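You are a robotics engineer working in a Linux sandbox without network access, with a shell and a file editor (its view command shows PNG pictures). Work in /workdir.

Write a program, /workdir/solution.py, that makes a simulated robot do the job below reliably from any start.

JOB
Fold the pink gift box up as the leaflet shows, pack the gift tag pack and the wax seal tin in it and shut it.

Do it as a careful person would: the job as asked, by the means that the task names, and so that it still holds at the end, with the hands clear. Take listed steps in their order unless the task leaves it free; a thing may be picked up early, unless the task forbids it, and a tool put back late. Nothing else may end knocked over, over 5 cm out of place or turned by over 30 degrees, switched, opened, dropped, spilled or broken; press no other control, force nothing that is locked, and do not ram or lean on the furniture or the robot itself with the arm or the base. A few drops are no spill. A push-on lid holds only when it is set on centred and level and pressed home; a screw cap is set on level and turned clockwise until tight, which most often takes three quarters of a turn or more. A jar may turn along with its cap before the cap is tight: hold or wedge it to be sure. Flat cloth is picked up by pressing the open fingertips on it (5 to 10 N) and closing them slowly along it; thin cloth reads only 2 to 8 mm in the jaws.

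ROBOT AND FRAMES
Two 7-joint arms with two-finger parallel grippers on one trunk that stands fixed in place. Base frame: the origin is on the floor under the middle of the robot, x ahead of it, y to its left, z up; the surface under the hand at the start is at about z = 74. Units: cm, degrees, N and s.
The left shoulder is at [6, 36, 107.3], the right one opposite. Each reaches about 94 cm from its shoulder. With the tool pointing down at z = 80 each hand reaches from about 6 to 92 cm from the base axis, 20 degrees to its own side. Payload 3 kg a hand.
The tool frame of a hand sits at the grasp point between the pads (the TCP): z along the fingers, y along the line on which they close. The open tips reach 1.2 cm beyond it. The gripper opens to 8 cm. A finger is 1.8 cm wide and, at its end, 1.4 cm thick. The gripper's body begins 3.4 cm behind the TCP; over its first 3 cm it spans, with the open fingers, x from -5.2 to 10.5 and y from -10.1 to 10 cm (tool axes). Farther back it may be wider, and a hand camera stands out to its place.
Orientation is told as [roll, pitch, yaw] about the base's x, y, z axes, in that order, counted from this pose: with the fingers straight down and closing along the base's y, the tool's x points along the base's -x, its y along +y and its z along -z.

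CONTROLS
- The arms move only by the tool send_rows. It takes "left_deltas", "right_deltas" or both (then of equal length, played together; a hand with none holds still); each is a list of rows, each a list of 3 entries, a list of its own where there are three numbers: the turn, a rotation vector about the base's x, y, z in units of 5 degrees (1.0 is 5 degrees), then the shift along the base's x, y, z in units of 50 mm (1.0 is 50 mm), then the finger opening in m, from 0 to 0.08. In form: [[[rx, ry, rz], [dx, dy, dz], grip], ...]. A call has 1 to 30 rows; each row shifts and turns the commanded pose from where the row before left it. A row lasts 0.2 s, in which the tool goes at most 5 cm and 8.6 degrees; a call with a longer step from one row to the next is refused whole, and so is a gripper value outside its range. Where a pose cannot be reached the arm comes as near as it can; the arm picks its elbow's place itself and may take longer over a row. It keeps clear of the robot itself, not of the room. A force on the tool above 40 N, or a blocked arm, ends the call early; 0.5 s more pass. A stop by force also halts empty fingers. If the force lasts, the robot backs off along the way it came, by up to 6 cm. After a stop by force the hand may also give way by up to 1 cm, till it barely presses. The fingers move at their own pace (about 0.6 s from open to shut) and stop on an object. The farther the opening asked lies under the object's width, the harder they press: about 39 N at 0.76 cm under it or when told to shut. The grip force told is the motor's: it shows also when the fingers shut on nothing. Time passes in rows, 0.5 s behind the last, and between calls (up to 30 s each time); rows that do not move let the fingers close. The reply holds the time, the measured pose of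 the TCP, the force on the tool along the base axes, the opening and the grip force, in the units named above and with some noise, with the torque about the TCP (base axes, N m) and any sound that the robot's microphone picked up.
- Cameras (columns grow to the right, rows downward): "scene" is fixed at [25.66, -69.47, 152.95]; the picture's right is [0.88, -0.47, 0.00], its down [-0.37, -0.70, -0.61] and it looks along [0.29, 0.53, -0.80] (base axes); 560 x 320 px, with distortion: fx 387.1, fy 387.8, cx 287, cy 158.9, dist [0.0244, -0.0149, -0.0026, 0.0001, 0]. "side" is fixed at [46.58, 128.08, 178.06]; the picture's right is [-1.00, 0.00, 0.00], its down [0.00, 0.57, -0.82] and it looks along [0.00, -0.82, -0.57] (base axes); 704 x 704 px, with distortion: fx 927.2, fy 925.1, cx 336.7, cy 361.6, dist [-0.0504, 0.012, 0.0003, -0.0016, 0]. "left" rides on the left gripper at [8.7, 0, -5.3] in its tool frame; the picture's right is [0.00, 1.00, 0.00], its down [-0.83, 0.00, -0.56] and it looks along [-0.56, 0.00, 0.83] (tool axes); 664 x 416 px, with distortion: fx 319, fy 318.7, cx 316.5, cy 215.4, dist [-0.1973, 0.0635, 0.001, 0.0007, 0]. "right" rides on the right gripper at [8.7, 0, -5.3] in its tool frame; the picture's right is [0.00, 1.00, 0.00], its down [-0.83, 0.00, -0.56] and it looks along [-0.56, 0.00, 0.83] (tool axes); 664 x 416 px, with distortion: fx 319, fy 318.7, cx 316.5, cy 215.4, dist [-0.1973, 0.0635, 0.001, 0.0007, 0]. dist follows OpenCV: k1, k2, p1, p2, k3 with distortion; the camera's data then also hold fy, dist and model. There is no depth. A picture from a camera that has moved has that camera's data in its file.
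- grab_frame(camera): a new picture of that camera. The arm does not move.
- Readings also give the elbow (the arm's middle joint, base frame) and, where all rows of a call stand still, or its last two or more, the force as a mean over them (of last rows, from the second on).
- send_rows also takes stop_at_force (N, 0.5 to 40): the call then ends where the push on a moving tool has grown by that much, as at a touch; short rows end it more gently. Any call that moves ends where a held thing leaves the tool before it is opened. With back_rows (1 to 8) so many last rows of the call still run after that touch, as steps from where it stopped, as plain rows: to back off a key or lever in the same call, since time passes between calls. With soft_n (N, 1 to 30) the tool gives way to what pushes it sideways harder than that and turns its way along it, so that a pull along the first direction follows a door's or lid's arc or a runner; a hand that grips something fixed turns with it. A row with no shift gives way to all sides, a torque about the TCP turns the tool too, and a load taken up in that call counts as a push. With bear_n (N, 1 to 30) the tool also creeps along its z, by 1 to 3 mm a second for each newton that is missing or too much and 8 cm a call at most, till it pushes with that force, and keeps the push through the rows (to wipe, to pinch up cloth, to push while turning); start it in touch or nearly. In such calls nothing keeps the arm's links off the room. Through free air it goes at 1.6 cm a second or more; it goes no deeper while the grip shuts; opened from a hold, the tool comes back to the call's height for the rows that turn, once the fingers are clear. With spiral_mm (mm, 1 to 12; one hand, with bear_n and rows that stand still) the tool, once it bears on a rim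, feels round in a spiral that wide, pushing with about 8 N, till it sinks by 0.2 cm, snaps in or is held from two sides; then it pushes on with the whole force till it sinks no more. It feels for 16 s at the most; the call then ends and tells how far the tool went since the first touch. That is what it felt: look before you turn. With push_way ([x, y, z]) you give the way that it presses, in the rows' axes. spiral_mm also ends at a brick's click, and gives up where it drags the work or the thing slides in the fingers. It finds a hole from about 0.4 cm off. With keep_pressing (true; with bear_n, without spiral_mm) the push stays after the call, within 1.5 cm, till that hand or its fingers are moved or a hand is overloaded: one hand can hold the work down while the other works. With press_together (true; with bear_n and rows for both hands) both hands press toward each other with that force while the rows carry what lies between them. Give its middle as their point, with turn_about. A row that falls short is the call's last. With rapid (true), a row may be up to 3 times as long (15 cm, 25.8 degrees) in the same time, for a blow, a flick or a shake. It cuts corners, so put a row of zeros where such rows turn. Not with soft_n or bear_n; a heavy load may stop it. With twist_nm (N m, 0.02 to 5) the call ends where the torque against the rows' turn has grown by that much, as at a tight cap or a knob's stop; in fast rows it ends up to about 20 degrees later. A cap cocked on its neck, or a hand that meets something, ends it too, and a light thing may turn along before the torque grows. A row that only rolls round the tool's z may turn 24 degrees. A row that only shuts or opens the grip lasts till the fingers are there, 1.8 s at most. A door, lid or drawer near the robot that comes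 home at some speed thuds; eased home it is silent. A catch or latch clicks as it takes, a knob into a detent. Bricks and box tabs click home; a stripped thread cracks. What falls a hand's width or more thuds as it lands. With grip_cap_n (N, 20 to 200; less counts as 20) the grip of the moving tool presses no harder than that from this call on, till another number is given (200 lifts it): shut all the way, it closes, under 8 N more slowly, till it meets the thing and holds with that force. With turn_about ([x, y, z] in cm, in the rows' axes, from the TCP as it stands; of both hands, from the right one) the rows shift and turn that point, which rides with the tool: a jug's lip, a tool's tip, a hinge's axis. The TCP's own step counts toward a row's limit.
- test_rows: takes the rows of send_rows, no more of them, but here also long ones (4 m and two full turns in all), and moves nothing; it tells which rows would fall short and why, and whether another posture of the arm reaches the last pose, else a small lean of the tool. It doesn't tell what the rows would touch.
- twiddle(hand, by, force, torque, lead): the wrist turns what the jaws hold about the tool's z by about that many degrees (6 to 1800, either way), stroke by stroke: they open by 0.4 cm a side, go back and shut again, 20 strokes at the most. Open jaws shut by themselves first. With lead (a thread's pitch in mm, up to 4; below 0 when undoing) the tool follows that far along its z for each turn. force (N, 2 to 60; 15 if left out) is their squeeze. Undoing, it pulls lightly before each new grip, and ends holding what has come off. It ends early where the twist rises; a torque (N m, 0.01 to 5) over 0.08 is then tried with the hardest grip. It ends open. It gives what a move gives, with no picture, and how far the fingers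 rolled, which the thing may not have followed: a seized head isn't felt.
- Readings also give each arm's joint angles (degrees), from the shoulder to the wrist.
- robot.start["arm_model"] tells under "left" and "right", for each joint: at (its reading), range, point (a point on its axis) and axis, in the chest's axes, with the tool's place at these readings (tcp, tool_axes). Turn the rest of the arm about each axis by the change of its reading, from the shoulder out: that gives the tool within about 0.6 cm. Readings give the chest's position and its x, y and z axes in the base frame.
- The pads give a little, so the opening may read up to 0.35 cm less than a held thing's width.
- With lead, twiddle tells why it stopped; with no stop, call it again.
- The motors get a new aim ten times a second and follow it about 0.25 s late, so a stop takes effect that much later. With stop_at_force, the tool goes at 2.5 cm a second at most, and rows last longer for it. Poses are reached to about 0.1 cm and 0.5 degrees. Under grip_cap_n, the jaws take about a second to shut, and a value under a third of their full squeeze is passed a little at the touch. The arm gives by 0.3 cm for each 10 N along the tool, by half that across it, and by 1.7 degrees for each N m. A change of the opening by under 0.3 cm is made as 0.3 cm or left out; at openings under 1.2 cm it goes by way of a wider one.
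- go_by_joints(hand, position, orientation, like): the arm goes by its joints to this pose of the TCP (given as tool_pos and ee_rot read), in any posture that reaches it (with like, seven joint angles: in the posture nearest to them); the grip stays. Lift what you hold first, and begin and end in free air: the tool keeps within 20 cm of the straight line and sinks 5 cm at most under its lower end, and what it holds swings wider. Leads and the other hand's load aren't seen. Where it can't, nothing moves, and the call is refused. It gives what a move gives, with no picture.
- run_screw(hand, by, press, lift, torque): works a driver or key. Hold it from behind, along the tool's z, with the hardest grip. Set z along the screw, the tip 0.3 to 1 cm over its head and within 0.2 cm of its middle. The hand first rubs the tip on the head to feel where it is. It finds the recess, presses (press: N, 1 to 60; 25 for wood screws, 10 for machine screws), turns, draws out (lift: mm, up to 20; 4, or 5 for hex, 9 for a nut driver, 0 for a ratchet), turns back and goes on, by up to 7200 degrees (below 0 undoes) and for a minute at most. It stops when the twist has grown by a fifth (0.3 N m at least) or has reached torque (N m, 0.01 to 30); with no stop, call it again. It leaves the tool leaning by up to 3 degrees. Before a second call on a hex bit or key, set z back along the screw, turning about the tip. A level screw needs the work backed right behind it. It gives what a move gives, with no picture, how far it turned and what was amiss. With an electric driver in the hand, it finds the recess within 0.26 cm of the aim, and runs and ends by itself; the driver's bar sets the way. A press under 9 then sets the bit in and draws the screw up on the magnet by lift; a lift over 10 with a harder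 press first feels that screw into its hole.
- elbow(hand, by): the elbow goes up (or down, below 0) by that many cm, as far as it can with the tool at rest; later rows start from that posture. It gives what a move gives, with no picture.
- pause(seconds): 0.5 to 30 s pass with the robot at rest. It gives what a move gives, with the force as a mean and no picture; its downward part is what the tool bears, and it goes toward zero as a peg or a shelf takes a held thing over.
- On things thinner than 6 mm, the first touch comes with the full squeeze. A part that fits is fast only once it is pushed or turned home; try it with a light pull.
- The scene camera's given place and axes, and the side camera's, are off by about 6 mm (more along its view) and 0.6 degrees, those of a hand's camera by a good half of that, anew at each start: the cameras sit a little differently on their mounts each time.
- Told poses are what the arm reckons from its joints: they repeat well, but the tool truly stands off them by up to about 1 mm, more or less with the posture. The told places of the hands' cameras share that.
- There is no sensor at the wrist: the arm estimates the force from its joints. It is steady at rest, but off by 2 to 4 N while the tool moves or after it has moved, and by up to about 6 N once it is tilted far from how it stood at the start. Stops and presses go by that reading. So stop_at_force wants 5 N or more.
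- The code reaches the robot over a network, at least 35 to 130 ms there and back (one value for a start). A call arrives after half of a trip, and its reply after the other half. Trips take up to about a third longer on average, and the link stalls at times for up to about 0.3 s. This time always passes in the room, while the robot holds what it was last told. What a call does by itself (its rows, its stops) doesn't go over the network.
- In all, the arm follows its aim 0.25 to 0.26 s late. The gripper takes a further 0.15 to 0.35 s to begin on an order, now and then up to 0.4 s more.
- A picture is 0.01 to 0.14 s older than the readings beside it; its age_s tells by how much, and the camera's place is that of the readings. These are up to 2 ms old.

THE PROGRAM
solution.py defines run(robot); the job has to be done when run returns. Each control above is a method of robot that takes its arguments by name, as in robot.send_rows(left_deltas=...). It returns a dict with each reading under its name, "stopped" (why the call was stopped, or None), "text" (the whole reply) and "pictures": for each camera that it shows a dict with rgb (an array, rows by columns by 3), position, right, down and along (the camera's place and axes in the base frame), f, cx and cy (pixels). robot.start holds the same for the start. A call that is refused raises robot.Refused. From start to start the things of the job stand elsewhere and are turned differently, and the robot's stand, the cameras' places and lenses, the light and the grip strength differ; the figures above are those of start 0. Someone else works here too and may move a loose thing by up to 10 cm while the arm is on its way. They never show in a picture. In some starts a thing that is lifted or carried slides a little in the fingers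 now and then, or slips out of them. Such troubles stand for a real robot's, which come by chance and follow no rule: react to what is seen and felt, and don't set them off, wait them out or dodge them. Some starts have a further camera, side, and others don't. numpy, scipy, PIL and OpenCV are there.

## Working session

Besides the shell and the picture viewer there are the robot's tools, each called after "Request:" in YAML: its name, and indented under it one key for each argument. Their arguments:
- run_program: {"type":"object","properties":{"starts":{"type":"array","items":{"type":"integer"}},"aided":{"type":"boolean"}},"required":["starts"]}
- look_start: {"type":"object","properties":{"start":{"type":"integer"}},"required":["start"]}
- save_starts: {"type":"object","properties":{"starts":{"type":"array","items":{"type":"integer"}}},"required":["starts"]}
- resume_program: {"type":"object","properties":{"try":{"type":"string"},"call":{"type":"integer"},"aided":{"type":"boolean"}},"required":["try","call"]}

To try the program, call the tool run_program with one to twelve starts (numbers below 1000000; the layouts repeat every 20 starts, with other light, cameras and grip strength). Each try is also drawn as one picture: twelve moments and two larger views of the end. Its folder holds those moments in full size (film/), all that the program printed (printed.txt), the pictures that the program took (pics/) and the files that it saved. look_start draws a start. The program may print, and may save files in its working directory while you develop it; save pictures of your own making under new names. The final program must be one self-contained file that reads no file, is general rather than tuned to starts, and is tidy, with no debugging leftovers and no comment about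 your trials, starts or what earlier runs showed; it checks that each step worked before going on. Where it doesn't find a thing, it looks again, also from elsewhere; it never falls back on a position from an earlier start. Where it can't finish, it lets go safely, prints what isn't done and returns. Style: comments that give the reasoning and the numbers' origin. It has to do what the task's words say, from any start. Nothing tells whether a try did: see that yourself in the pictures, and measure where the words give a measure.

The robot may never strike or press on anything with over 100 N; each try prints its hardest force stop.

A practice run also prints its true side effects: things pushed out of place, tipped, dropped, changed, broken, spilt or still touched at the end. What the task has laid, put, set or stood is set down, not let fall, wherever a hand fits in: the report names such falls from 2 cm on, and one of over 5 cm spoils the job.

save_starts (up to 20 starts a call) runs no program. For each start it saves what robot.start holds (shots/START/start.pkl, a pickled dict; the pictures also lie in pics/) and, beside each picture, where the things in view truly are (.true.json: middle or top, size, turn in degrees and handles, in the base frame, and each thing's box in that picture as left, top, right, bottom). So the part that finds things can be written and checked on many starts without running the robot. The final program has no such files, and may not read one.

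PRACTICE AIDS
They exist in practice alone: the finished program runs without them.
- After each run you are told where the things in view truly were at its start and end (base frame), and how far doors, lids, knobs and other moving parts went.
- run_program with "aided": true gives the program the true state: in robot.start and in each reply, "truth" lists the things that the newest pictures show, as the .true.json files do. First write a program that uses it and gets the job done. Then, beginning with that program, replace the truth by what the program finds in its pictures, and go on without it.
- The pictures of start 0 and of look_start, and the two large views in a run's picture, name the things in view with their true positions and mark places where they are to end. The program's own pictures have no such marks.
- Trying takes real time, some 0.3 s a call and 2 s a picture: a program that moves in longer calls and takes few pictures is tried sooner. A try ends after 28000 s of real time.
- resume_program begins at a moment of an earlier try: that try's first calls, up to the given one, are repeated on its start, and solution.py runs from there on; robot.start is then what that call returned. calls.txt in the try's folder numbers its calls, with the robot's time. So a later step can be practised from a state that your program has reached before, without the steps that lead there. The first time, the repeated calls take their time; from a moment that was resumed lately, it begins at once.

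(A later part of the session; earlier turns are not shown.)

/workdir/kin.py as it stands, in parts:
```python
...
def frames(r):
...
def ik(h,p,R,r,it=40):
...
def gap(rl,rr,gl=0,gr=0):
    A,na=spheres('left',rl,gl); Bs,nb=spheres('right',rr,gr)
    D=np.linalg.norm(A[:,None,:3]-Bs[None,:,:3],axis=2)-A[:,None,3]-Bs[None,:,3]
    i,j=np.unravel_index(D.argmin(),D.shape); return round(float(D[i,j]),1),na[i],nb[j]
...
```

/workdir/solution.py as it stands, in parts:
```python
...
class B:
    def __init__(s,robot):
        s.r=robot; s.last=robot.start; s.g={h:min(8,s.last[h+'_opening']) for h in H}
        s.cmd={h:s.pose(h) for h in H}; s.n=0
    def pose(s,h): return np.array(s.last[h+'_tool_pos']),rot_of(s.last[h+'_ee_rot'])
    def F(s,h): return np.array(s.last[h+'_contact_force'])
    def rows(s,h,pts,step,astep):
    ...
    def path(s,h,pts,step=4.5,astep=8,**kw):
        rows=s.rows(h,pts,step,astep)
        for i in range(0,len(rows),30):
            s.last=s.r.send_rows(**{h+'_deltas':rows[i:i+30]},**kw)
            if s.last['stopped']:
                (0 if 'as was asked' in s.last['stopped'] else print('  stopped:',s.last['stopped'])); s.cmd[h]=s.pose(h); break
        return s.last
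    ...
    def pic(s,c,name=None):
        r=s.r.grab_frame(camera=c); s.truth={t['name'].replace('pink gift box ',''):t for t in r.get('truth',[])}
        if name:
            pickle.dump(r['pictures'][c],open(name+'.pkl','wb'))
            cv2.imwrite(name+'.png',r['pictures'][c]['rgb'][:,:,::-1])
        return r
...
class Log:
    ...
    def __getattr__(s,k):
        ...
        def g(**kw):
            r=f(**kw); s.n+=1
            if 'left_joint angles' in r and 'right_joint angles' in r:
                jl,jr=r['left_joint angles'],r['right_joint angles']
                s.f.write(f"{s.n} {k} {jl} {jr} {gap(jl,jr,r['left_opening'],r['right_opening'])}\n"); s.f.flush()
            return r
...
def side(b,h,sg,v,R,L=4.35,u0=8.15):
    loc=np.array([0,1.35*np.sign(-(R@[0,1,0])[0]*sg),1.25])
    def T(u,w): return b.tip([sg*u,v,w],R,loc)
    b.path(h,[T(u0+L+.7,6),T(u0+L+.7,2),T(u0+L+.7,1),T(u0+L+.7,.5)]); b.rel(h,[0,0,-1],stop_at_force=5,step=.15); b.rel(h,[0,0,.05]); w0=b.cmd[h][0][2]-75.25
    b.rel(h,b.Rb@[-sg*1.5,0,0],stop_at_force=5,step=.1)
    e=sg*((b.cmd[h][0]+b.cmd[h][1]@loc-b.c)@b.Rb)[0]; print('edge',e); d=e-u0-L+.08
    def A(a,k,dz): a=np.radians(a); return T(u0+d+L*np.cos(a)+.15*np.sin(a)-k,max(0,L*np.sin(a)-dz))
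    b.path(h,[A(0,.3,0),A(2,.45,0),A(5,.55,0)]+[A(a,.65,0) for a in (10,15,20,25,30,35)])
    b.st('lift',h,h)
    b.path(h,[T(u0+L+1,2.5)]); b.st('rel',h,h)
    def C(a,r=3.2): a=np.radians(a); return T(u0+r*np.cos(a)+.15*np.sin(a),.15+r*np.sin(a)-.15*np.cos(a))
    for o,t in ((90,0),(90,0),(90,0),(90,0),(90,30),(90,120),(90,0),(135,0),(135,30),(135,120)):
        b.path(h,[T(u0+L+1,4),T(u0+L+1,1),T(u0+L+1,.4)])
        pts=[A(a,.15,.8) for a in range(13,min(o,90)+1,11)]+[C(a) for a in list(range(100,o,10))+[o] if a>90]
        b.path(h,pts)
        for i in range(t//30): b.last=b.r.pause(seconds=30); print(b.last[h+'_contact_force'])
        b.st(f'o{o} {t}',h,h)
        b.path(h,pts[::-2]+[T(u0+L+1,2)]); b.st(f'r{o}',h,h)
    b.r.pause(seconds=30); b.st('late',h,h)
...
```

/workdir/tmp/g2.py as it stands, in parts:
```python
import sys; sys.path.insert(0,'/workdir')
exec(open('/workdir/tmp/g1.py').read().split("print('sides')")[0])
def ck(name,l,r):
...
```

```bash
cd /workdir && mkdir -p src && cat > src/rig.py <<'EOF'
import numpy as np, cv2, pickle
from collections import namedtuple
from scipy.spatial.transform import Rotation

HANDS = ("left", "right")
TABLE = 74.0
DOWN = np.diag([-1.0, 1.0, -1.0])
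TIP = 1.25
FINGER = 1.35
Pose = namedtuple("Pose", "pos rot grip")
np.set_printoptions(precision=2, suppress=True)

def turn(axis, degrees):
    return Rotation.from_euler(axis, degrees, degrees=True).as_matrix()
def sin(a): return np.sin(np.radians(a))
def cos(a): return np.cos(np.radians(a))
def vec(*a): return np.array(a, float)

class Rig:
    def __init__(self, robot):
        self.robot, self.reply = robot, robot.start
        self.told = {h: self.measured(h)._replace(grip=min(8.0, self.reply[h + "_opening"])) for h in HANDS}

    def measured(self, hand):
        rot = Rotation.from_euler("xyz", self.reply[hand + "_ee_rot"], degrees=True).as_matrix() @ DOWN
        return Pose(np.array(self.reply[hand + "_tool_pos"]), rot, self.reply[hand + "_opening"])

    def force(self, hand):
        return np.array(self.reply[hand + "_contact_force"])

    def resync(self, hand):
        self.told[hand] = self.measured(hand)._replace(grip=self.told[hand].grip)

    def play(self, paths, step=4.8, **options):
        rows = {h: [] for h in paths}
        for k in range(max(map(len, paths.values()))):
            legs = {}
            for h, path in paths.items():
                old, new = self.told[h], path[min(k, len(path) - 1)]
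                new = Pose(*(o if n is None else n for o, n in zip(old, new)))
                legs[h] = (Rotation.from_matrix(new.rot @ old.rot.T).as_rotvec(degrees=True), new.pos - old.pos)
                self.told[h] = new
            n = int(np.ceil(max(max(np.linalg.norm(r) / 8.4, np.linalg.norm(d) / step, 1) for r, d in legs.values())))
            for h, (r, d) in legs.items():
                rows[h] += [[(r / n / 5).tolist(), (d / n / 5).tolist(), float(self.told[h].grip) / 100]] * n
        for i in range(0, max(map(len, rows.values())), 30):
            self.reply = self.robot.send_rows(**{h + "_deltas": r[i:i + 30] for h, r in rows.items()}, **options)
            if self.reply["stopped"]:
                if "as was asked" not in self.reply["stopped"]: print("  STOP", self.reply["stopped"][:150])
                for h in paths:
                    self.resync(h)
                return False
        return True

    def move(self, hand, *path, **options):
        return self.play({hand: path}, **options)

    def shift(self, hand, by, **options):
        return self.move(hand, Pose(self.told[hand].pos + by, None, None), **options)

    def grip(self, hand, opening, **options):
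        return self.move(hand, Pose(None, None, opening), **options)

    def wait(self, seconds):
        self.reply = self.robot.pause(seconds=seconds)

    def by_joints(self, hand, pose, like):
        rpy = Rotation.from_matrix(pose.rot @ DOWN).as_euler("xyz", degrees=True)
        self.reply = self.robot.go_by_joints(hand=hand, position=pose.pos.tolist(), orientation=rpy.tolist(), like=list(map(float, like)))
        self.resync(hand)

class Frame:
    def __init__(self, x, y, yaw, mirrored=False):
        self.origin, self.yaw = vec(x, y, TABLE), yaw
        self.flip = np.diag([1.0, -1.0 if mirrored else 1.0, 1.0])
        self.axes = turn("z", yaw) @ self.flip
        self.front, self.back = HANDS[::-1] if mirrored else HANDS

    def world(self, point):
        return self.origin + np.asarray(point, float) @ self.axes.T

    def local(self, point):
        return (point - self.origin) @ self.axes

    def pose(self, point, rot, grip=None, at=(0, 0, TIP)):
        return Pose(self.world(np.asarray(point, float) - rot @ at), self.axes @ rot @ self.flip, grip)
EOF
cat > src/dbg.py <<'EOF'
class Log:
    def __init__(s,robot): s._r=robot; s.start=robot.start; s.Refused=robot.Refused; s.n=0; s.f=open('joints.txt','w')
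    def __getattr__(s,k):
        f=getattr(s._r,k)
        def g(**kw):
            r=f(**kw); s.n+=1
            if 'left_joint angles' in r and 'right_joint angles' in r:
                jl,jr=r['left_joint angles'],r['right_joint angles']
                s.f.write(f"{s.n} {k} {r['time_s']} {jl} {jr} {gap(jl,jr,r['left_opening'],r['right_opening'])} F {r['left_contact_force']} {r['right_contact_force']} op {r['left_opening']} {r['right_opening']}\n"); s.f.flush()
                snd=[l for l in r.get('text','').split('\n') if 'sound' in l.lower() or 'click' in l.lower() or 'heard' in l.lower()]
                if snd: print('   SOUND',s.n,snd)
            return r
        return g
TR={}
def st(rig,n,cam='side',h=None):
    r=rig.robot.grab_frame(camera=cam)
    T={t['name'].replace('pink gift box ',''):t for t in r.get('truth',[])}; TR.update(T); b=T.get('pink gift box',{})
    if cam in r.get('pictures',{}):
        p=r['pictures'][cam]; pickle.dump(p,open(n+'.pkl','wb')); cv2.imwrite(n+'.png',p['rgb'][:,:,::-1])
    print(f'[{rig.robot.n}|{r.get("time_s")}]',n,(rig.force(h) if h else ''),{k.replace('left ','L').replace('right ','R'):t['now'] for k,t in T.items() if 'now' in t and (abs(t['now'])>1)},b.get('centre'),b.get('yaw'),b.get('tilt') or '')
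    return T
def truth_frame(T=None):
    T=T or TR; b=T['pink gift box']; yaw=b['yaw']-180
    if 'lid flap' in T and abs(T['lid flap']['now'])<1 and 'inner wall' in T and abs(T['inner wall']['now'])<1:
        d=np.array(T['inner wall']['centre'])-T['lid flap']['centre']; yaw=np.degrees(np.arctan2(-d[0],d[1]))
    return Frame(b['centre'][0],b['centre'][1],(yaw+180)%360-180)
EOF
cat > src/fold.py <<'EOF'
TO_FRONT = turn("z", -90) @ DOWN
TO_BACK = turn("z", 90) @ DOWN
UP = vec(0, 0, 1)

def hold(rig, box, hand, u, v, rot, force=27):
    rig.move(hand, box.pose((u, v, 6), rot, 7), box.pose((u, v, 2), rot), box.pose((u, v, 1.0), rot))
    rig.move(hand, *[Pose(None, None, None)] * 2, bear_n=force, keep_pressing=True, push_way=[0, 0, -1])
    rig.resync(hand)

class Flap:
    def __init__(self, box, hinge, out, length, rot):
        self.box, self.hinge, self.out, self.length, self.rot = box, vec(*hinge, 0), vec(*out, 0), length, rot
        self.side = -np.sign(rot[:, 1] @ self.out)
    def at(self, d, h, grip=0.0, rot=None):
        return self.box.pose(self.hinge + d * self.out + h * UP, self.rot if rot is None else rot, grip, (0, self.side * (FINGER + grip / 2), TIP))
    def edge(self, a, push, below=0.0, **kw):
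        return self.at(self.length * cos(a) + 0.15 * sin(a) - push, max(0, self.length * sin(a) - below), **kw)
    def face(self, a, r, **kw):
        return self.at(r * cos(a) + 0.15 * sin(a), 0.15 + r * sin(a) - 0.15 * cos(a), **kw)

def raise_edge(rig, hand, flap, angles, push=0.65):
    d = flap.length + 0.7
    rig.move(hand, flap.at(d, 6), flap.at(d, 2), flap.at(d, 1), flap.at(d, 0.45))
    rig.shift(hand, -UP, stop_at_force=5, step=0.15)
    rig.told[hand] = rig.told[hand]._replace(pos=rig.told[hand].pos)
    rig.shift(hand, 0.05 * UP)
    out = flap.box.axes @ flap.out
    rig.shift(hand, -1.5 * out, stop_at_force=5, step=0.1)
    off = (rig.told[hand].pos - flap.edge(0, 0).pos) @ out + 0.08
    print('edge off', round(off, 2), 'h', round(rig.told[hand].pos[2] - 75.25, 2))
    flap.hinge = flap.hinge + off * flap.out
    rig.move(hand, *[flap.edge(a, k * push) for a, k in zip(angles, [.45, .7, .85] + [1] * 20)])

def fold_side(rig, box, s):
    hand = box.back
    hold(rig, box, box.front, -2.2 * s, 4.0, turn("x", -7) @ TO_FRONT)
    flap = Flap(box, (8.15 * s, -6.2), (s, 0), 4.35, TO_BACK)
    raise_edge(rig, hand, flap, (0, 2, 5, 10, 15, 20, 25, 30, 35))
    arc = [flap.edge(a, .15, .8) for a in range(13, 91, 11)] + [flap.face(a, 3.2) for a in (100, 112, 124, 136, 146)]
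    rig.move(hand, flap.at(5.2, 2.5), flap.at(5.2, 1), flap.at(5.2, .4), *arc)
    rig.wait(4)
    st(rig, f'side{s}', hand, hand)
    rig.move(hand, flap.face(120, 3.4), flap.face(90, 3.4), flap.at(2.5, 3.5), flap.at(2.5, 6.5))

def fold_ear(rig, box, hand, s, e, side_u):
    rot = TO_FRONT if e > 0 else TO_BACK
    def at(a, h=2.3, gap=0.0, r=3.4):
        stand = 0.15 + gap + 0.675 * abs(cos(a)) + 0.9 * abs(sin(a))
        u = side_u - r * sin(a) + stand * cos(a) + 0.675 + 2.25
        v = 7.33 + r * cos(a) + stand * sin(a)
        return box.pose((s * u, e * v, h), rot, 4.5)
    arc = [at(a) for a in range(0, 151, 15)]
    pinch = box.pose((s * 8.25, e * 4.6, 2.3), rot, 0.7)
    rig.move(hand, at(0, 6.5, 1.5), at(0, 2.3, 1.5), *arc, pinch._replace(grip=None))
    rig.grip(hand, 0.7)
    rig.wait(2)
    st(rig, f'ear{s}{e}', hand, hand)
    rig.grip(hand, 4.5)
    rig.move(hand, at(150), at(120), at(90), at(75), at(75, 6.5))
EOF
cat > src/e1.py <<'EOF'
def park(rig, name, width, to):
    t=TR[name]; p=vec(*t['centre'][:2],75.5); yaw=(t['yaw']+90+135)%180-135 if 'pack' in name else -45
    R=turn('z',yaw)@DOWN
    rig.move('left',Pose(p+8*UP,R,7.5),Pose(p+1.2*UP,R,None),Pose(p,R,None))
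    rig.grip('left',0,grip_cap_n=25)
    q=vec(*to,75.5); R2=turn('z',-45)@DOWN if 'tin' in name else DOWN
    rig.move('left',Pose(p+6*UP,R,None),Pose(q+6*UP,R2,None),Pose(q+1.2*UP,None,None),Pose(q+.05*UP,None,None))
    rig.grip('left',7.5); rig.shift('left',8*UP)
def run(robot):
    rig=Rig(Log(robot)); st(rig,'s0')
    rig.by_joints('left',Pose(vec(48,25,95),turn('z',-30)@DOWN,None),[-25,30,40,130,-30,40,-10])
    rig.by_joints('right',Pose(vec(48,-20,95),turn('z',90)@DOWN,None),[-10,30,40,130,-30,40,-60])
    st(rig,'s1')
    park(rig,'gift tag pack',5.2,(40,38)); park(rig,'wax seal tin',4.8,(52,38))
    b=truth_frame(); box=Frame(43,3,0)
    hold(rig,b,'right',0,-2,TO_BACK,15)
    p=rig.told['right']; q=box.pose((0,-2,0),TO_BACK)
    rig.move('right',Pose(vec(*q.pos[:2],p.pos[2]),q.rot,None),step=2,bear_n=15,push_way=[0,0,-1]); rig.resync('right')
    rig.move('right',box.pose((0,-2,5),TO_BACK),box.pose((13,-8,8),TO_BACK,0))
    st(rig,'s2'); box=truth_frame()
    rig.move('left',box.pose((0,12,10),TO_FRONT,7))
    fold_side(rig,box,1)
    rig.shift('left',3*UP)
    rig.move('right',box.pose((10,-9,6.5),TO_BACK),box.pose((-14,-9,6.5),TO_BACK))
    fold_side(rig,box,-1)
    rig.play({'left':[box.pose((0,4,6.5),TO_FRONT),box.pose((12,11,6.5),TO_FRONT,4.5)],'right':[box.pose((-10,-9,6.5),TO_BACK),box.pose((0,-5,6.5),TO_BACK,7)]})
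    st(rig,'s3'); box=truth_frame()
    hold(rig,box,'right',0,-4.5,turn('x',7)@TO_BACK)
    fold_ear(rig,box,'left',1,1,8.85)
    fold_ear(rig,box,'left',-1,1,8.85)
    st(rig,'s4')
EOF
cat > mk.sh <<'EOF'
cat src/rig.py kin.py src/dbg.py src/fold.py "$@" > solution.py
EOF
cat > fake.py <<'EOF'
"""Kinematic dry run: python fake.py [start | runfolder:call]; reports the least gap between the arms for each call."""
import sys,os,pickle,json,numpy as np
sys.path.insert(0,'/workdir')
import kin
from scipy.spatial.transform import Rotation as Rot
R0=np.diag([-1.,1,-1])
class Fake:
    class Refused(Exception): pass
    def __init__(s,start,joints=None):
        st=pickle.load(open(f'/workdir/shots/{start}/start.pkl','rb'))
        s.truth=json.load(open(f'/workdir/shots/{start}/pics/000_side.true.json'))['things']
        s.q={h:np.array(joints[i] if joints else st[h+'_joint angles']) for i,h in enumerate(('left','right'))}; s.g={h:8. for h in s.q}; s.t=0; s.n=0; s.P={}
        for h in s.q:
            T=kin.frames(s.q[h])[-1]; M=kin.MIR if h=='left' else np.eye(3); s.P[h]=(M@T[:3,3],M@T[:3,:3]@M)
        s.start=s.rep()
    def rep(s,stopped=None):
        d={'time_s':round(s.t,1),'stopped':stopped,'text':'','pictures':{},'truth':s.truth}
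        for h in s.q:
            d[h+'_tool_pos']=list(s.P[h][0]); d[h+'_ee_rot']=list(Rot.from_matrix(s.P[h][1]@R0).as_euler('xyz',degrees=True))
            d[h+'_opening']=s.g[h]; d[h+'_contact_force']=[0,0,0]; d[h+'_joint angles']=[round(float(x),1) for x in s.q[h]]
        return d
    def send_rows(s,left_deltas=None,right_deltas=None,**kw):
        D={h:r for h,r in(('left',left_deltas),('right',right_deltas)) if r}; n=len(next(iter(D.values()))); assert n<=30; s.n+=1
        worst=(99,); err=0; stop=None
        for i in range(n):
            for h,r in D.items():
                assert np.linalg.norm(r[i][0])*5<=8.6 and np.linalg.norm(r[i][1])<=1 and 0<=r[i][2]<=.08
                p,R=s.P[h]; s.P[h]=(p+5*np.array(r[i][1]),Rot.from_rotvec(5*np.array(r[i][0]),degrees=True).as_matrix()@R); s.g[h]=r[i][2]*100
                s.q[h],e=kin.ik(h,*s.P[h],s.q[h]); err=max(err,e)
            worst=min(worst,kin.gap(s.q['left'],s.q['right'],s.g['left'],s.g['right'])); s.t+=.2
            if 'stop_at_force' in kw and i>=n*.45: stop='as was asked'; break
        if 'bear_n' in kw:
            for h in D: s.P[h][0][2]=min(s.P[h][0][2],75.6)
        s.t+=.6
        if worst[0]<2.5 or err>.1: print(f'      call {s.n} {list(D)} gap {worst} ikerr {err:.2f}')
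        return s.rep(stop)
    def go_by_joints(s,hand,position,orientation,like):
        s.n+=1; s.P[hand]=(np.array(position),Rot.from_euler('xyz',orientation,degrees=True).as_matrix()@R0); s.q[hand],e=kin.ik(hand,*s.P[hand],like,200); s.t+=2; return s.rep()
    def pause(s,seconds): s.n+=1; s.t+=seconds; return s.rep()
    def grab_frame(s,camera): s.n+=1; return s.rep()
if __name__=='__main__':
    os.chdir('/workdir/tmp'); ns={}; exec(open('/workdir/solution.py').read(),ns)
    if 'truth_frame' in ns: ns['truth_frame']=lambda T=None: ns['Frame'](43,3,0)
    J=json.loads(sys.argv[2]) if len(sys.argv)>2 else None
    f=Fake(int(sys.argv[1]),J); ns['run'](f); print('time',f.t)
EOF
sh mk.sh src/e1.py && python fake.py 4
```

```text
[1|0] s0  {} [47.8, -7.8, 74.1] -180.0 
[4|4] s1  {} [47.8, -7.8, 74.1] -180.0 
[19|27.0] s2  {} [47.8, -7.8, 74.1] -180.0 
edge off -0.02 h -0.21
[30|47.4] side1 [0 0 0] {} [47.8, -7.8, 74.1] -180.0 
edge off -0.02 h -0.21
[43|70.0] side-1 [0 0 0] {} [47.8, -7.8, 74.1] -180.0 
[46|73.0] s3  {} [47.8, -7.8, 74.1] -180.0 
      call 49 ['left'] gap (1.6, (8, 6), (8, 14)) ikerr 0.02
      call 50 ['left'] gap (1.6, (8, 6), (8, 14)) ikerr 0.01
[52|81.4] ear11 [0 0 0] {} [47.8, -7.8, 74.1] -180.0 
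      call 53 ['left'] gap (1.6, (8, 6), (8, 14)) ikerr 0.01
      call 54 ['left'] gap (2.0, (8, 6), (8, 14)) ikerr 0.01
      call 55 ['left'] gap (1.6, (8, 0), (8, 14)) ikerr 0.02
      call 56 ['left'] gap (1.6, (8, 0), (8, 14)) ikerr 0.01
[58|90.8] ear-11 [0 0 0] {} [47.8, -7.8, 74.1] -180.0 
      call 59 ['left'] gap (1.6, (8, 0), (8, 14)) ikerr 0.01
      call 60 ['left'] gap (2.0, (8, 0), (8, 14)) ikerr 0.01
[61|93.2] s4  {} [47.8, -7.8, 74.1] -180.0 
time 93.20000000000036
```

Request:
run_program:
  starts: [4]
  aided: true

```text
start 4: the program ran to its end; ended at 110 s after 61 calls; force stops 2, the hardest at 40 N; side effects: gift box is still touched; picture: runs/016_start4/film.png
truly, at the start (base frame, cm): pink gift box middle [47.8, -7.8, 74.1], turned -180.0 degrees; gift tag pack middle [37.2, 15.1, 74.8], turned -24.0 degrees; pink gift box inside top [47.8, -8.0, 74.3], turned -180.0 degrees; wax seal tin middle [51.5, 15.2, 74.8], turned -75.0 degrees; pink gift box back wall middle [47.8, -17.6, 74.1], turned to -0.0 degrees (shut 90.0, open 0.0); pink gift box lid middle [47.9, -26.9, 74.1], turned to 0.0 degrees (shut 90.0, open 0.0); pink gift box left back ear middle [58.1, -17.5, 74.1], turned to 0.0 degrees (shut 90.0, open 0.0); pink gift box left lid wing middle [57.2, -27.1, 74.1], turned to 0.0 degrees (shut 90.0, open 0.0); pink gift box right back ear middle [37.5, -17.6, 74.1], turned to 0.0 degrees (shut 90.0, open 0.0); pink gift box right lid wing middle [38.6, -27.3, 74.1], turned to 0.0 degrees (shut 90.0, open 0.0); pink gift box lid flap middle [48.0, -35.8, 74.1], turned to 0.0 degrees (shut 90.0, open 0.0); pink gift box left side middle [58.1, -7.7, 74.1], turned to 0.0 degrees (shut 90.0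, open 0.0); pink gift box right side middle [37.4, -7.9, 74.1], turned to 0.0 degrees (shut 90.0, open 0.0); pink gift box front wall middle [47.7, 2.0, 74.1], turned to -0.0 degrees (shut 90.0, open 0.0); pink gift box left front ear middle [58.0, 2.3, 74.1], turned to -0.0 degrees (shut 90.0, open 0.0); pink gift box wall top middle [47.7, 4.5, 74.1], turned to -0.0 degrees (shut 90.0, open 0.0)
truly, at the end (base frame, cm): pink gift box middle [46.7, -7.3, 74.1], turned -179.0 degrees; gift tag pack middle [40.2, 38.1, 74.8], turned 90.0 degrees; pink gift box inside top [46.7, -7.5, 74.3], turned -179.0 degrees; wax seal tin middle [52.0, 38.0, 74.8], turned -75.0 degrees; pink gift box back wall middle [46.8, -17.1, 74.1], turned to 0.1 degrees (shut 90.0, open 0.0); pink gift box right front ear middle [36.2, 2.6, 74.2], turned to 0.2 degrees (shut 90.0, open 0.0); pink gift box right side middle [36.4, -7.4, 74.2], turned to 0.1 degrees (shut 90.0, open 0.0); pink gift box front wall middle [46.5, 2.5, 74.2], turned to 0.2 degrees (shut 90.0, open 0.0); pink gift box left side middle [57.0, -7.2, 74.2], turned to 0.5 degrees (shut 90.0, open 0.0); pink gift box left back ear middle [57.1, -16.9, 74.2], turned to 0.1 degrees (shut 90.0, open 0.0); pink gift box wall top middle [46.5, 5.0, 74.2], turned to 0.0 degrees (shut 90.0, open 0.0); pink gift box right back ear middle [36.5, -17.2, 74.2], turned to 0.7 degrees (shut 90.0, open 0.0); pink gift box inner wall middle [46.5, 7.5, 74.2], turned to 0.0 degrees (shut 90.0, open 0.0); pink gift box lid middle [46.9, -26.4, 74.2], turned to -0.1 degrees (shut 90.0, open 0.0); pink gift box left lid wing middle [56.3, -26.6, 74.2], turned to 0.0 degrees (shut 90.0, open 0.0); pink gift box right lid wing middle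 [37.6, -26.8, 74.2], turned to -0.0 degrees (shut 90.0, open 0.0)
truly, parts that move: pink gift box back wall turns from 90 (shut) to 0 (open) degrees: -0 at the start, -0 to 0.2 on the way, 0.1 at the end; pink gift box lid turns from 90 (shut) to 0 (open) degrees: 0 at the start, -0.1 to 0 on the way, -0.1 at the end; pink gift box left back ear turns from 90 (shut) to 0 (open) degrees: 0 at the start, 0 to 0.1 on the way, 0.1 at the end; pink gift box left lid wing turns from 90 (shut) to 0 (open) degrees: 0 at the start, 0 to 0 on the way, 0 at the end; pink gift box right back ear turns from 90 (shut) to 0 (open) degrees: 0 at the start, 0 to 0.7 on the way, 0.7 at the end; pink gift box right lid wing turns from 90 (shut) to 0 (open) degrees: 0 at the start, 0 to 0 on the way, -0 at the end; pink gift box lid flap turns from 90 (shut) to 0 (open) degrees: 0 at the start, 0 to 0 on the way, 0 at the end; pink gift box left side turns from 90 (shut) to 0 (open) degrees: 0 at the start, 0 to 0.5 on the way, 0.5 at the end
[1|None] s0  {} [47.8, -7.8, 74.1] -180.0 
[4|None] s1  {} [47.8, -7.8, 74.1] -180.0 
  STOP stopped in row 2 (right hand): the force on the tool passed its limit at 40 N (the readings are from after the stop); the commanded pose is now the me
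[19|None] s2  {} [47.6, -7.3, 74.2] -180.0 
edge off -0.66 h -0.01
[30|None] side1 [-1.1  0.2 -0.4] {} [46.5, -7.3, 74.2] -179.0 
  STOP stopped in row 5 (left hand): the force on the tool passed its limit at 40 N (the readings are from after the stop); the commanded pose is now the mea
edge off -0.24 h 0.3
[43|None] side-1 [ 0.4 -0.5  0.4] {} [46.7, -7.4, 74.1] -179.0 
[46|None] s3  {} [46.6, -7.3, 74.1] -179.0 
[52|None] ear11 [-0.5 -0.1 -3.4] {} [46.6, -7.3, 74.1] -179.0 
[58|None] ear-11 [ 0.5 -1.3 -1.5] {} [46.7, -7.3, 74.1] -179.0 
[61|None] s4  {} [46.7, -7.3, 74.1] -179.0
```

```bash
cd /workdir; cut -c1-170 runs/016*/joints.txt
```

```text
2 go_by_joints 1.7 [9.4, -8.6, 5.4, 148.4, 0.9, 40.0, -16.0] [13.7, -8.0, 5.5, 143.1, 1.1, 45.0, 18.3] (25.7, (5, 7), (5, 7)) F [0.3, -0.3, -1.1] [-0.4, -1.0, 0.2] op 8.0
3 go_by_joints 4.6 [9.4, -8.5, 5.4, 148.3, 1.0, 40.1, -16.0] [12.9, -5.9, 8.1, 145.4, 1.5, 40.5, -70.3] (24.7, (5, 7), (5, 7)) F [0.1, -0.2, -1.0] [1.4, 0.3, 1.3] op 8.01
5 send_rows 8.0 [28.0, 20.3, 2.4, 156.4, -14.5, 3.9, -69.1] [12.9, -5.9, 8.0, 145.4, 1.5, 40.5, -70.2] (24.6, (6, 4), (5, 7)) F [0.2, -0.6, -0.7] [-0.1, 0.6, 0.4] op 7.5 
6 send_rows 9.6 [27.9, 20.3, 2.4, 156.4, -14.6, 3.9, -69.1] [12.9, -5.9, 8.0, 145.4, 1.5, 40.5, -70.2] (24.6, (6, 4), (5, 7)) F [0.3, -0.6, -1.0] [-0.1, 0.5, 0.1] op 5.07
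7 send_rows 13.8 [0.4, 18.1, 0.1, 162.4, 15.4, -0.5, -15.1] [12.8, -6.0, 8.0, 145.5, 1.5, 40.5, -70.3] (36.0, (5, 4), (5, 7)) F [0.1, -1.2, -1.2] [0.3, 0.5, -0.2] op 5.07
8 send_rows 15.0 [-1.1, 18.1, 1.3, 162.2, 15.5, -0.1, -15.6] [12.9, -5.9, 8.0, 145.4, 1.5, 40.5, -70.3] (36.0, (5, 4), (5, 7)) F [0.5, -1.1, -1.3] [0.6, 0.3, -0.1] op 7.4
9 send_rows 16.1 [10.4, -1.7, -14.2, 166.5, -0.7, 15.3, -3.3] [12.9, -5.9, 8.0, 145.4, 1.5, 40.5, -70.3] (36.0, (5, 5), (5, 7)) F [0.6, 0.2, -0.3] [0.6, -1.3, 0.7] op 7.4
10 send_rows 18.5 [25.3, 29.4, -0.6, 134.5, 2.6, 16.2, -22.4] [12.9, -6.0, 8.0, 145.4, 1.5, 40.5, -70.3] (21.0, (5, 4), (5, 7)) F [-0.3, -0.6, -1.2] [0.4, -1.1, -0.4] op 
11 send_rows 20.5 [25.3, 29.3, -0.6, 134.5, 2.6, 16.2, -22.4] [12.9, -6.0, 8.0, 145.4, 1.5, 40.5, -70.3] (21.0, (5, 4), (5, 7)) F [-0.5, -0.8, -1.2] [0.5, -1.1, -0.5] op 
12 send_rows 22.9 [2.9, 26.1, -4.0, 141.6, 8.2, 12.7, -53.6] [12.8, -5.9, 8.0, 145.4, 1.5, 40.5, -70.3] (36.8, (5, 3), (5, 7)) F [0.0, -0.1, 0.1] [1.0, -1.6, -0.1] op 4.6
13 send_rows 24.1 [3.0, 26.1, -4.0, 141.7, 8.2, 12.6, -53.5] [12.9, -5.9, 8.0, 145.4, 1.5, 40.5, -70.3] (36.7, (5, 3), (5, 7)) F [-0.1, 0.2, 0.2] [1.1, -1.3, -0.3] op 7.5
14 send_rows 25.1 [5.6, 12.4, -7.4, 144.6, 4.0, 23.2, -50.3] [12.9, -5.9, 8.0, 145.4, 1.5, 40.5, -70.3] (35.2, (5, 5), (5, 7)) F [1.0, -1.1, -1.3] [1.6, -1.1, -0.6] op 7.
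15 send_rows 27.0 [5.5, 12.5, -7.4, 144.5, 4.1, 23.4, -50.3] [22.8, 27.8, 7.3, 135.9, -12.8, 16.9, -48.8] (29.6, (5, 7), (6, 4)) F [0.1, -1.1, -0.3] [0.1, -0.6, 0.9] op 7
16 send_rows 28.0 [5.5, 12.5, -7.4, 144.5, 4.1, 23.4, -50.3] [23.0, 29.2, 7.0, 135.4, -13.1, 16.1, -48.7] (29.7, (5, 7), (6, 4)) F [-0.1, -1.2, -0.2] [-2.0, -0.8, 9.2] op
17 send_rows 28.9 [5.5, 12.5, -7.4, 144.5, 4.1, 23.4, -50.3] [23.3, 29.3, 7.2, 135.1, -13.0, 16.5, -48.3] (29.3, (5, 7), (6, 4)) F [0.5, -1.6, -0.3] [-1.0, 0.8, -0.6] op 
18 send_rows 31.4 [5.5, 12.5, -7.4, 144.5, 4.1, 23.4, -50.3] [21.0, 28.1, 10.6, 118.8, -8.8, 33.8, -52.3] (23.4, (5, 7), (5, 7)) F [0.3, -1.4, -0.5] [0.2, 0.8, -0.8] op 7
20 send_rows 33.8 [25.3, 16.7, 10.4, 133.9, -6.3, 30.1, -47.7] [21.0, 28.1, 10.6, 118.9, -8.8, 33.7, -52.3] (0.6, (6, 2), (5, 7)) F [1.2, 0.1, -1.1] [0.3, 1.0, -0.8] op 7
21 send_rows 34.6 [25.2, 16.7, 10.5, 134.0, -6.1, 30.0, -47.8] [21.0, 28.1, 10.6, 118.9, -8.8, 33.7, -52.3] (0.6, (6, 2), (5, 7)) F [0.7, 0.1, -0.9] [-0.2, 0.7, -0.5] op 
22 send_rows 35.6 [25.4, 18.4, 10.1, 133.8, -6.8, 28.4, -47.3] [21.0, 28.1, 10.6, 118.9, -8.8, 33.7, -52.3] (0.7, (6, 2), (5, 7)) F [0.9, 0.1, 0.0] [0.0, 0.8, -0.8] op 7.
23 send_rows 37.4 [25.7, 20.5, 9.6, 133.6, -7.6, 26.6, -46.7] [13.7, 39.8, 7.8, 112.3, -10.4, 28.5, -61.9] (6.8, (7, 0), (5, 7)) F [0.9, -1.2, -1.2] [-0.6, 0.1, -0.5] op 
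24 send_rows 39.3 [25.7, 20.5, 9.6, 133.6, -7.6, 26.6, -46.7] [13.8, 40.7, 7.7, 111.9, -10.6, 28.1, -61.8] (6.8, (7, 0), (5, 7)) F [0.7, -1.2, -1.1] [-1.1, -1.0, -0.3] op
25 send_rows 40.1 [25.7, 20.5, 9.6, 133.6, -7.6, 26.6, -46.7] [13.8, 40.6, 7.7, 111.9, -10.6, 28.1, -61.8] (6.8, (7, 0), (5, 7)) F [0.6, -1.0, -1.2] [-1.2, -0.8, -0.6] op
26 send_rows 43.9 [25.7, 20.5, 9.6, 133.6, -7.6, 26.6, -46.7] [14.2, 39.2, 7.6, 114.9, -10.8, 26.5, -60.9] (6.7, (8, 15), (5, 7)) F [0.7, -0.9, -1.1] [1.4, 0.4, -0.8] op 
27 send_rows 46.3 [25.7, 20.5, 9.6, 133.6, -7.6, 26.6, -46.7] [13.8, 34.5, 8.5, 118.7, -10.4, 27.5, -60.6] (6.8, (7, 0), (5, 7)) F [0.5, -0.9, -0.9] [1.3, -0.8, -1.4] op 
28 send_rows 50.1 [25.7, 20.5, 9.6, 133.6, -7.6, 26.6, -46.7] [15.2, 29.6, 8.7, 129.4, -11.7, 21.6, -57.1] (8.4, (7, 0), (5, 7)) F [0.5, -0.8, -1.3] [-1.1, -0.1, -0.2] op
29 pause 54.7 [25.7, 20.5, 9.6, 133.6, -7.6, 26.6, -46.7] [15.1, 29.6, 8.7, 129.4, -11.7, 21.7, -57.2] (8.5, (7, 0), (5, 7)) F [0.2, -0.9, -1.1] [-1.1, 0.2, -0.4] op 7.0 
31 send_rows 56.2 [25.7, 20.5, 9.6, 133.6, -7.6, 26.6, -46.7] [12.2, 28.7, 10.5, 121.1, -9.7, 31.0, -60.9] (6.7, (6, 2), (5, 7)) F [0.5, -0.5, -1.2] [1.5, -0.4, -0.6] op 
32 send_rows 57.0 [24.8, 16.2, 10.9, 134.2, -6.0, 30.4, -47.8] [12.2, 28.6, 10.5, 121.1, -9.7, 31.1, -60.9] (6.9, (6, 2), (5, 7)) F [0.7, -0.8, -1.5] [1.0, -1.0, -1.0] op
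33 send_rows 59.2 [24.8, 16.2, 10.9, 134.1, -6.1, 30.4, -47.8] [15.3, 2.5, 18.7, 166.5, -4.4, 11.0, -52.5] (12.1, (5, 7), (6, 4)) F [0.0, -1.2, -1.6] [-0.8, 1.0, 0.7] op 
34 send_rows 60.9 [28.0, 37.8, 12.1, 120.0, -5.9, 18.5, -46.3] [15.3, 2.6, 18.7, 166.4, -4.2, 11.2, -52.6] (6.9, (5, 7), (7, 0)) F [0.7, -1.3, 1.7] [-0.2, 0.3, 1.1] op 7.
35 send_rows 62.1 [28.3, 38.0, 11.8, 119.6, -6.1, 19.0, -46.0] [15.3, 2.6, 18.7, 166.4, -4.2, 11.2, -52.6] (6.9, (5, 7), (7, 0)) F [-5.3, 1.9, 23.9] [-0.3, 0.3, 1.2] op 6
36 send_rows 63.6 [28.4, 38.0, 11.7, 119.5, -6.1, 19.1, -45.9] [30.7, 18.6, 2.1, 160.1, -27.0, 1.4, -31.1] (4.4, (5, 7), (6, 2)) F [-6.8, 4.8, 27.7] [1.0, -1.6, -0.9] op 
37 send_rows 65.0 [28.4, 38.0, 11.8, 119.5, -6.1, 19.1, -45.9] [31.5, 19.2, 1.4, 159.9, -27.1, 1.1, -30.8] (4.3, (5, 7), (6, 2)) F [-6.8, 2.6, 26.6] [0.6, -2.1, 0.1] op 6
38 send_rows 65.9 [28.4, 38.0, 11.8, 119.5, -6.1, 19.1, -45.9] [31.2, 19.1, 1.6, 159.9, -27.1, 1.1, -30.9] (4.3, (5, 7), (6, 2)) F [-6.6, 2.5, 26.5] [1.3, -0.4, -0.5] op 
39 send_rows 69.2 [28.3, 38.0, 11.8, 119.5, -6.1, 19.1, -46.0] [29.0, 19.5, 2.9, 158.6, -26.8, 2.1, -32.2] (4.1, (5, 7), (6, 2)) F [-5.9, 2.2, 26.2] [1.2, 0.8, -1.2] op 6
40 send_rows 71.7 [28.3, 38.0, 11.8, 119.4, -6.1, 19.1, -46.0] [21.4, 15.4, 10.2, 158.5, -23.1, 6.8, -36.6] (3.8, (5, 7), (6, 2)) F [-5.7, 2.2, 26.0] [-0.7, -0.2, -1.1] o
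41 send_rows 75.5 [28.3, 38.1, 11.9, 119.4, -6.1, 19.1, -46.0] [15.8, 19.9, 12.2, 150.4, -22.1, 10.9, -41.7] (2.6, (8, 6), (8, 14)) F [-5.3, 1.4, 25.9] [0.6, -0.5, 0.6] o
42 pause 80.1 [28.3, 38.1, 11.9, 119.4, -6.1, 19.0, -46.0] [15.8, 19.9, 12.1, 150.4, -22.2, 10.9, -41.7] (2.6, (8, 6), (8, 14)) F [-4.4, 1.4, 25.5] [0.4, -0.5, 0.4] op 6.
44 send_rows 81.6 [28.3, 38.1, 11.9, 119.4, -6.1, 19.0, -46.0] [10.9, 6.8, 23.1, 160.2, -11.2, 13.7, -46.0] (3.6, (5, 7), (7, 0)) F [-4.7, 3.0, 27.7] [0.9, 0.2, -1.8] op 
45 send_rows 83.2 [22.5, 35.9, 8.6, 110.0, -7.6, 34.7, -53.8] [9.3, 18.4, 18.1, 140.3, -15.0, 23.1, -50.1] (5.3, (5, 7), (6, 2)) F [1.0, -0.3, -1.3] [-1.9, 0.7, -1.9] op 
47 send_rows 84.6 [22.6, 35.9, 8.4, 110.2, -7.8, 34.3, -53.6] [6.8, 27.7, 18.7, 141.6, -12.2, 9.6, -57.0] (8.1, (5, 7), (6, 3)) F [0.4, -1.0, -2.5] [0.6, -0.1, 1.4] op 4.
48 send_rows 85.6 [22.6, 35.9, 8.4, 110.2, -7.8, 34.4, -53.6] [7.7, 28.8, 17.7, 141.2, -12.7, 8.9, -56.6] (8.2, (5, 7), (6, 4)) F [0.6, -0.6, -2.8] [-2.5, -3.5, 12.9] op 
49 send_rows 89.0 [30.1, 40.8, 8.0, 109.4, -9.3, 30.6, -43.8] [8.1, 28.8, 17.4, 141.0, -12.9, 9.1, -56.4] (1.4, (8, 14), (8, 0)) F [1.1, 0.9, -2.7] [-6.2, -4.4, 25.4] op 
50 send_rows 91.5 [30.2, 40.7, 7.9, 109.5, -9.5, 30.3, -43.6] [8.1, 28.8, 17.4, 141.0, -12.9, 9.1, -56.4] (1.4, (8, 14), (8, 0)) F [-0.2, 0.0, -3.4] [-6.2, -4.7, 26.0] op
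51 pause 94.2 [30.2, 40.7, 7.9, 109.5, -9.4, 30.3, -43.6] [8.1, 28.8, 17.4, 141.0, -12.9, 9.1, -56.4] (1.4, (8, 14), (8, 0)) F [-0.5, -0.1, -3.4] [-6.0, -4.5, 25.3] op 0.
53 send_rows 95.5 [30.2, 40.7, 7.9, 109.6, -9.5, 30.2, -43.6] [8.0, 28.8, 17.4, 141.0, -12.9, 9.1, -56.4] (1.5, (8, 14), (8, 0)) F [-0.1, 0.1, -3.1] [-5.8, -4.3, 25.5] op
54 send_rows 97.2 [26.3, 32.1, 7.9, 117.1, -7.4, 31.1, -48.6] [8.0, 28.9, 17.5, 141.0, -12.9, 9.1, -56.4] (6.7, (8, 14), (8, 7)) F [0.3, -0.4, -0.9] [-6.1, -3.2, 27.7] op
55 send_rows 101.4 [40.9, 28.9, 7.8, 133.9, -11.3, 17.6, -29.3] [8.0, 28.9, 17.5, 141.0, -12.9, 9.1, -56.4] (1.0, (6, 2), (5, 7)) F [0.7, -2.2, -1.2] [-5.6, -3.3, 27.7] o
56 send_rows 103.4 [40.8, 28.8, 7.9, 133.9, -11.3, 17.9, -29.4] [8.0, 28.9, 17.5, 141.0, -12.9, 9.1, -56.4] (1.0, (6, 2), (5, 7)) F [0.6, -1.4, -1.5] [-5.2, -3.0, 27.5] o
57 pause 106.1 [40.8, 28.8, 7.9, 133.8, -11.3, 17.9, -29.4] [8.0, 28.9, 17.5, 141.0, -12.9, 9.1, -56.4] (1.0, (6, 2), (5, 7)) F [0.5, -1.3, -1.5] [-5.3, -2.9, 27.1] op 0.
59 send_rows 107.4 [40.9, 28.9, 7.9, 133.9, -11.4, 17.7, -29.3] [7.9, 28.9, 17.5, 141.0, -12.9, 9.1, -56.4] (1.0, (6, 2), (5, 7)) F [0.7, -1.6, -1.3] [-5.0, -3.0, 27.3] o
60 send_rows 109.8 [34.8, 18.2, 11.0, 143.2, -9.4, 19.1, -33.8] [8.0, 28.9, 17.5, 140.9, -12.9, 9.1, -56.4] (5.4, (7, 0), (5, 7)) F [1.1, -0.5, -0.9] [-6.0, -2.9, 27.8] o
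```

```bash
cd /workdir && cat > src/e1.py <<'EOF'
def sh(rig,h,n): print(n,h,rig.reply['time_s'],rig.measured(h).pos,rig.force(h),rig.reply[h+'_joint angles'],rig.reply[h+'_elbow'])
def run(robot):
    rig=Rig(Log(robot)); st(rig,'s0'); b=truth_frame()
    rig.play({'right':[b.pose((0,-2,6),TO_BACK,7)],'left':[Pose(vec(45,25,86),TO_FRONT,None)]}); sh(rig,'right','a'); sh(rig,'left','a')
    rig.reply=rig.robot.elbow(hand='right',by=-8); sh(rig,'right','elbow'); print(rig.reply['text'][:200])
    rig.reply=rig.robot.elbow(hand='left',by=-8); sh(rig,'left','elbow')
    rig.play({'right':[b.pose((8,-8,6),TO_BACK,7)],'left':[Pose(vec(45,12,86),TO_FRONT,None)]}); sh(rig,'right','b'); sh(rig,'left','b')
    rig.play({'right':[b.pose((0,-2,2),TO_BACK,7),b.pose((0,-2,1),TO_BACK,7),b.pose((0,-2,.7),TO_BACK,7)],'left':[Pose(vec(45,25,86),TO_FRONT,None)]}); sh(rig,'right','c'); sh(rig,'left','c')
    rig.shift('right',-UP,stop_at_force=5,step=.15); sh(rig,'right','touch')
    rig.shift('right',-.3*UP); sh(rig,'right','press')
    rig.shift('right',vec(0,-3,0),step=.5); sh(rig,'right','drag'); st(rig,'s1')
    rig.shift('right',vec(-3,0,0),step=1.5); sh(rig,'right','drag'); st(rig,'s1')
    rig.move('right',Pose(None,turn('z',15)@TO_BACK,None)); sh(rig,'right','turn'); st(rig,'s1')
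    rig.shift('right',vec(0,-3,0),step=.5,bear_n=12,push_way=[0,0,-1]); sh(rig,'right','bear drag'); st(rig,'s1')
EOF
sh mk.sh src/e1.py
```

```text
(no output)
```

Request:
run_program:
  starts: [4]
  aided: true

```text
start 4: the program ran to its end; ended at 20 s after 16 calls; force stops 0; side effects: gift box is still touched; picture: runs/017_start4/film.png
truly, at the start (base frame, cm): pink gift box middle [47.8, -7.8, 74.1], turned -180.0 degrees; gift tag pack middle [37.2, 15.1, 74.8], turned -24.0 degrees; pink gift box inside top [47.8, -8.0, 74.3], turned -180.0 degrees; wax seal tin middle [51.5, 15.2, 74.8], turned -75.0 degrees; pink gift box back wall middle [47.8, -17.6, 74.1], turned to -0.0 degrees (shut 90.0, open 0.0); pink gift box lid middle [47.9, -26.9, 74.1], turned to 0.0 degrees (shut 90.0, open 0.0); pink gift box left back ear middle [58.1, -17.5, 74.1], turned to 0.0 degrees (shut 90.0, open 0.0); pink gift box left lid wing middle [57.2, -27.1, 74.1], turned to 0.0 degrees (shut 90.0, open 0.0); pink gift box right back ear middle [37.5, -17.6, 74.1], turned to 0.0 degrees (shut 90.0, open 0.0); pink gift box right lid wing middle [38.6, -27.3, 74.1], turned to 0.0 degrees (shut 90.0, open 0.0); pink gift box lid flap middle [48.0, -35.8, 74.1], turned to 0.0 degrees (shut 90.0, open 0.0); pink gift box left side middle [58.1, -7.7, 74.1], turned to 0.0 degrees (shut 90.0, open 0.0); pink gift box right side middle [37.4, -7.9, 74.1], turned to 0.0 degrees (shut 90.0, open 0.0); pink gift box front wall middle [47.7, 2.0, 74.1], turned to -0.0 degrees (shut 90.0, open 0.0); pink gift box left front ear middle [58.0, 2.3, 74.1], turned to -0.0 degrees (shut 90.0, open 0.0); pink gift box wall top middle [47.7, 4.5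, 74.1], turned to -0.0 degrees (shut 90.0, open 0.0)
truly, at the end (base frame, cm): pink gift box middle [46.5, -12.3, 74.1], turned -178.0 degrees; gift tag pack middle [37.2, 15.1, 74.8], turned -24.0 degrees; pink gift box inside top [46.5, -12.5, 74.3], turned -178.0 degrees; wax seal tin middle [51.5, 15.2, 74.8], turned -75.0 degrees; pink gift box back wall middle [47.0, -22.1, 74.1], turned to 0.1 degrees (shut 90.0, open 0.0); pink gift box right side middle [36.2, -12.8, 74.2], turned to 0.1 degrees (shut 90.0, open 0.0); pink gift box right back ear middle [36.7, -22.5, 74.2], turned to 0.2 degrees (shut 90.0, open 0.0); pink gift box left side middle [56.8, -11.9, 74.2], turned to 0.2 degrees (shut 90.0, open 0.0); pink gift box front wall middle [46.1, -2.5, 74.2], turned to 0.1 degrees (shut 90.0, open 0.0); pink gift box left back ear middle [57.2, -21.6, 74.2], turned to 0.2 degrees (shut 90.0, open 0.0); pink gift box wall top middle [46.0, 0.0, 74.2], turned to -0.0 degrees (shut 90.0, open 0.0); pink gift box right front ear middle [35.8, -2.7, 74.2], turned to 0.0 degrees (shut 90.0, open 0.0); pink gift box lid middle [47.4, -31.4, 74.2], turned to -0.1 degrees (shut 90.0, open 0.0); pink gift box right lid wing middle [38.1, -32.1, 74.2], turned to 0.0 degrees (shut 90.0, open 0.0); pink gift box left front ear middle [56.4, -1.8, 74.2], turned to -0.0 degrees (shut 90.0, open 0.0); pink gift box inner wall middle [45.9, 2.4, 74.2], turned to -0.0 degrees (shut 90.0, open 0.0)
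truly, parts that move: pink gift box back wall turns from 90 (shut) to 0 (open) degrees: -0 at the start, -0 to 0.1 on the way, 0.1 at the end; pink gift box lid turns from 90 (shut) to 0 (open) degrees: 0 at the start, -0.1 to 0 on the way, -0.1 at the end; pink gift box left back ear turns from 90 (shut) to 0 (open) degrees: 0 at the start, 0 to 0.2 on the way, 0.2 at the end; pink gift box left lid wing turns from 90 (shut) to 0 (open) degrees: 0 at the start, 0 to 0 on the way, -0 at the end; pink gift box right back ear turns from 90 (shut) to 0 (open) degrees: 0 at the start, 0 to 0.2 on the way, 0.2 at the end; pink gift box right lid wing turns from 90 (shut) to 0 (open) degrees: 0 at the start, 0 to 0 on the way, 0 at the end; pink gift box lid flap turns from 90 (shut) to 0 (open) degrees: 0 at the start, 0 to 0 on the way, 0 at the end; pink gift box left side turns from 90 (shut) to 0 (open) degrees: 0 at the start, 0 to 0.2 on the way, 0.2 at the end
[1|None] s0  {} [47.8, -7.8, 74.1] -180.0 
a right 3.1 [47.76 -9.83 81.25] [-1.1  0.1 -0.1] [17.6, 20.1, 12.8, 138.0, -11.3, 22.9, -50.2] [23.01, -28.73, 134.21]
a left 3.1 [44.97 25.06 86.04] [ 0.8 -0.8 -0.3] [11.1, 1.2, 4.5, 155.4, -0.3, 23.4, -74.3] [14.6, 33.59, 138.7]
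elbow right 5.1 [47.76 -9.85 81.28] [ 0.4  0.6 -0.8] [-37.0, 46.6, 64.2, 132.7, -66.1, 45.7, -14.6] [30.8, -45.4, 126.4]
time_s: 5.1
left_tool_pos: [45.0, 25.01, 86.03]
left_ee_rot: [-0.1, 0.0, -90.0]
left_contact_force: [0.7, -1.7, -0.7]
left_moment: [0.12, 0.23, 0.05]
left_opening: 8.01
left_grasp_force: 0.0
left_join
elbow left 8.3 [44.98 25.09 86.02] [ 0.6  0.  -2.1] [-76.3, 35.6, 83.2, 150.5, -59.5, 42.1, -33.0] [18.49, 52.7, 132.39]
b right 9.5 [ 55.85 -15.86  81.26] [-2.4  0.4 -0.9] [-40.8, 49.7, 61.5, 124.1, -63.4, 48.3, -27.8] [30.91, -47.9, 124.71]
b left 9.5 [45.04 11.96 85.97] [ 0.7  0.9 -0.9] [-48.2, 37.2, 74.8, 140.9, -56.8, 44.3, -19.1] [25.8, 46.2, 131.21]
c right 11.1 [47.76 -9.76 75.99] [-0.4 -0.6  1.5] [-30.8, 51.6, 55.8, 129.7, -73.1, 42.6, -10.9] [33.18, -44.28, 123.3]
c left 11.1 [44.97 25.04 86.01] [-0.5 -2.2 -1.3] [-76.3, 35.5, 83.1, 150.5, -59.3, 42.1, -33.2] [18.49, 52.68, 132.49]
touch right 12.8 [47.77 -9.82 75.51] [ 0.6 -0.2  0.7] [-30.3, 52.0, 55.1, 129.5, -73.6, 42.3, -10.5] [33.38, -44.21, 123.01]
press right 13.6 [47.77 -9.82 75.5 ] [-1.  -1.8  8.7] [-30.2, 52.0, 55.0, 129.4, -73.6, 42.2, -10.6] [33.38, -44.09, 122.99]
drag right 15.4 [ 47.76 -12.71  75.52] [1.6 4.5 9. ] [-34.0, 50.1, 54.5, 132.1, -74.0, 40.3, -12.6] [32.41, -45.7, 123.91]
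[10|None] s1  {} [47.8, -9.8, 74.1] -180.0 
drag right 16.6 [ 44.93 -12.9   75.5 ] [4.8 0.4 6.3] [-35.0, 48.2, 55.0, 136.5, -76.3, 38.9, -8.8] [31.82, -45.8, 124.82]
[12|None] s1  {} [46.6, -9.9, 74.1] -179.0 
turn right 17.8 [ 44.77 -12.79  75.49] [-0.5 -1.2  8.6] [-35.4, 48.8, 55.5, 136.6, -76.8, 39.4, -23.0] [31.78, -46.0, 124.6]
[14|None] s1  {} [46.5, -9.9, 74.1] -178.0 
bear drag right 19.7 [ 44.79 -15.57  75.52] [ 0.2  5.1 11.9] [-39.1, 46.9, 54.9, 138.9, -77.3, 37.4, -25.7] [30.71, -47.38, 125.42]
[16|None] s1  {} [46.5, -12.3, 74.1] -178.0
```

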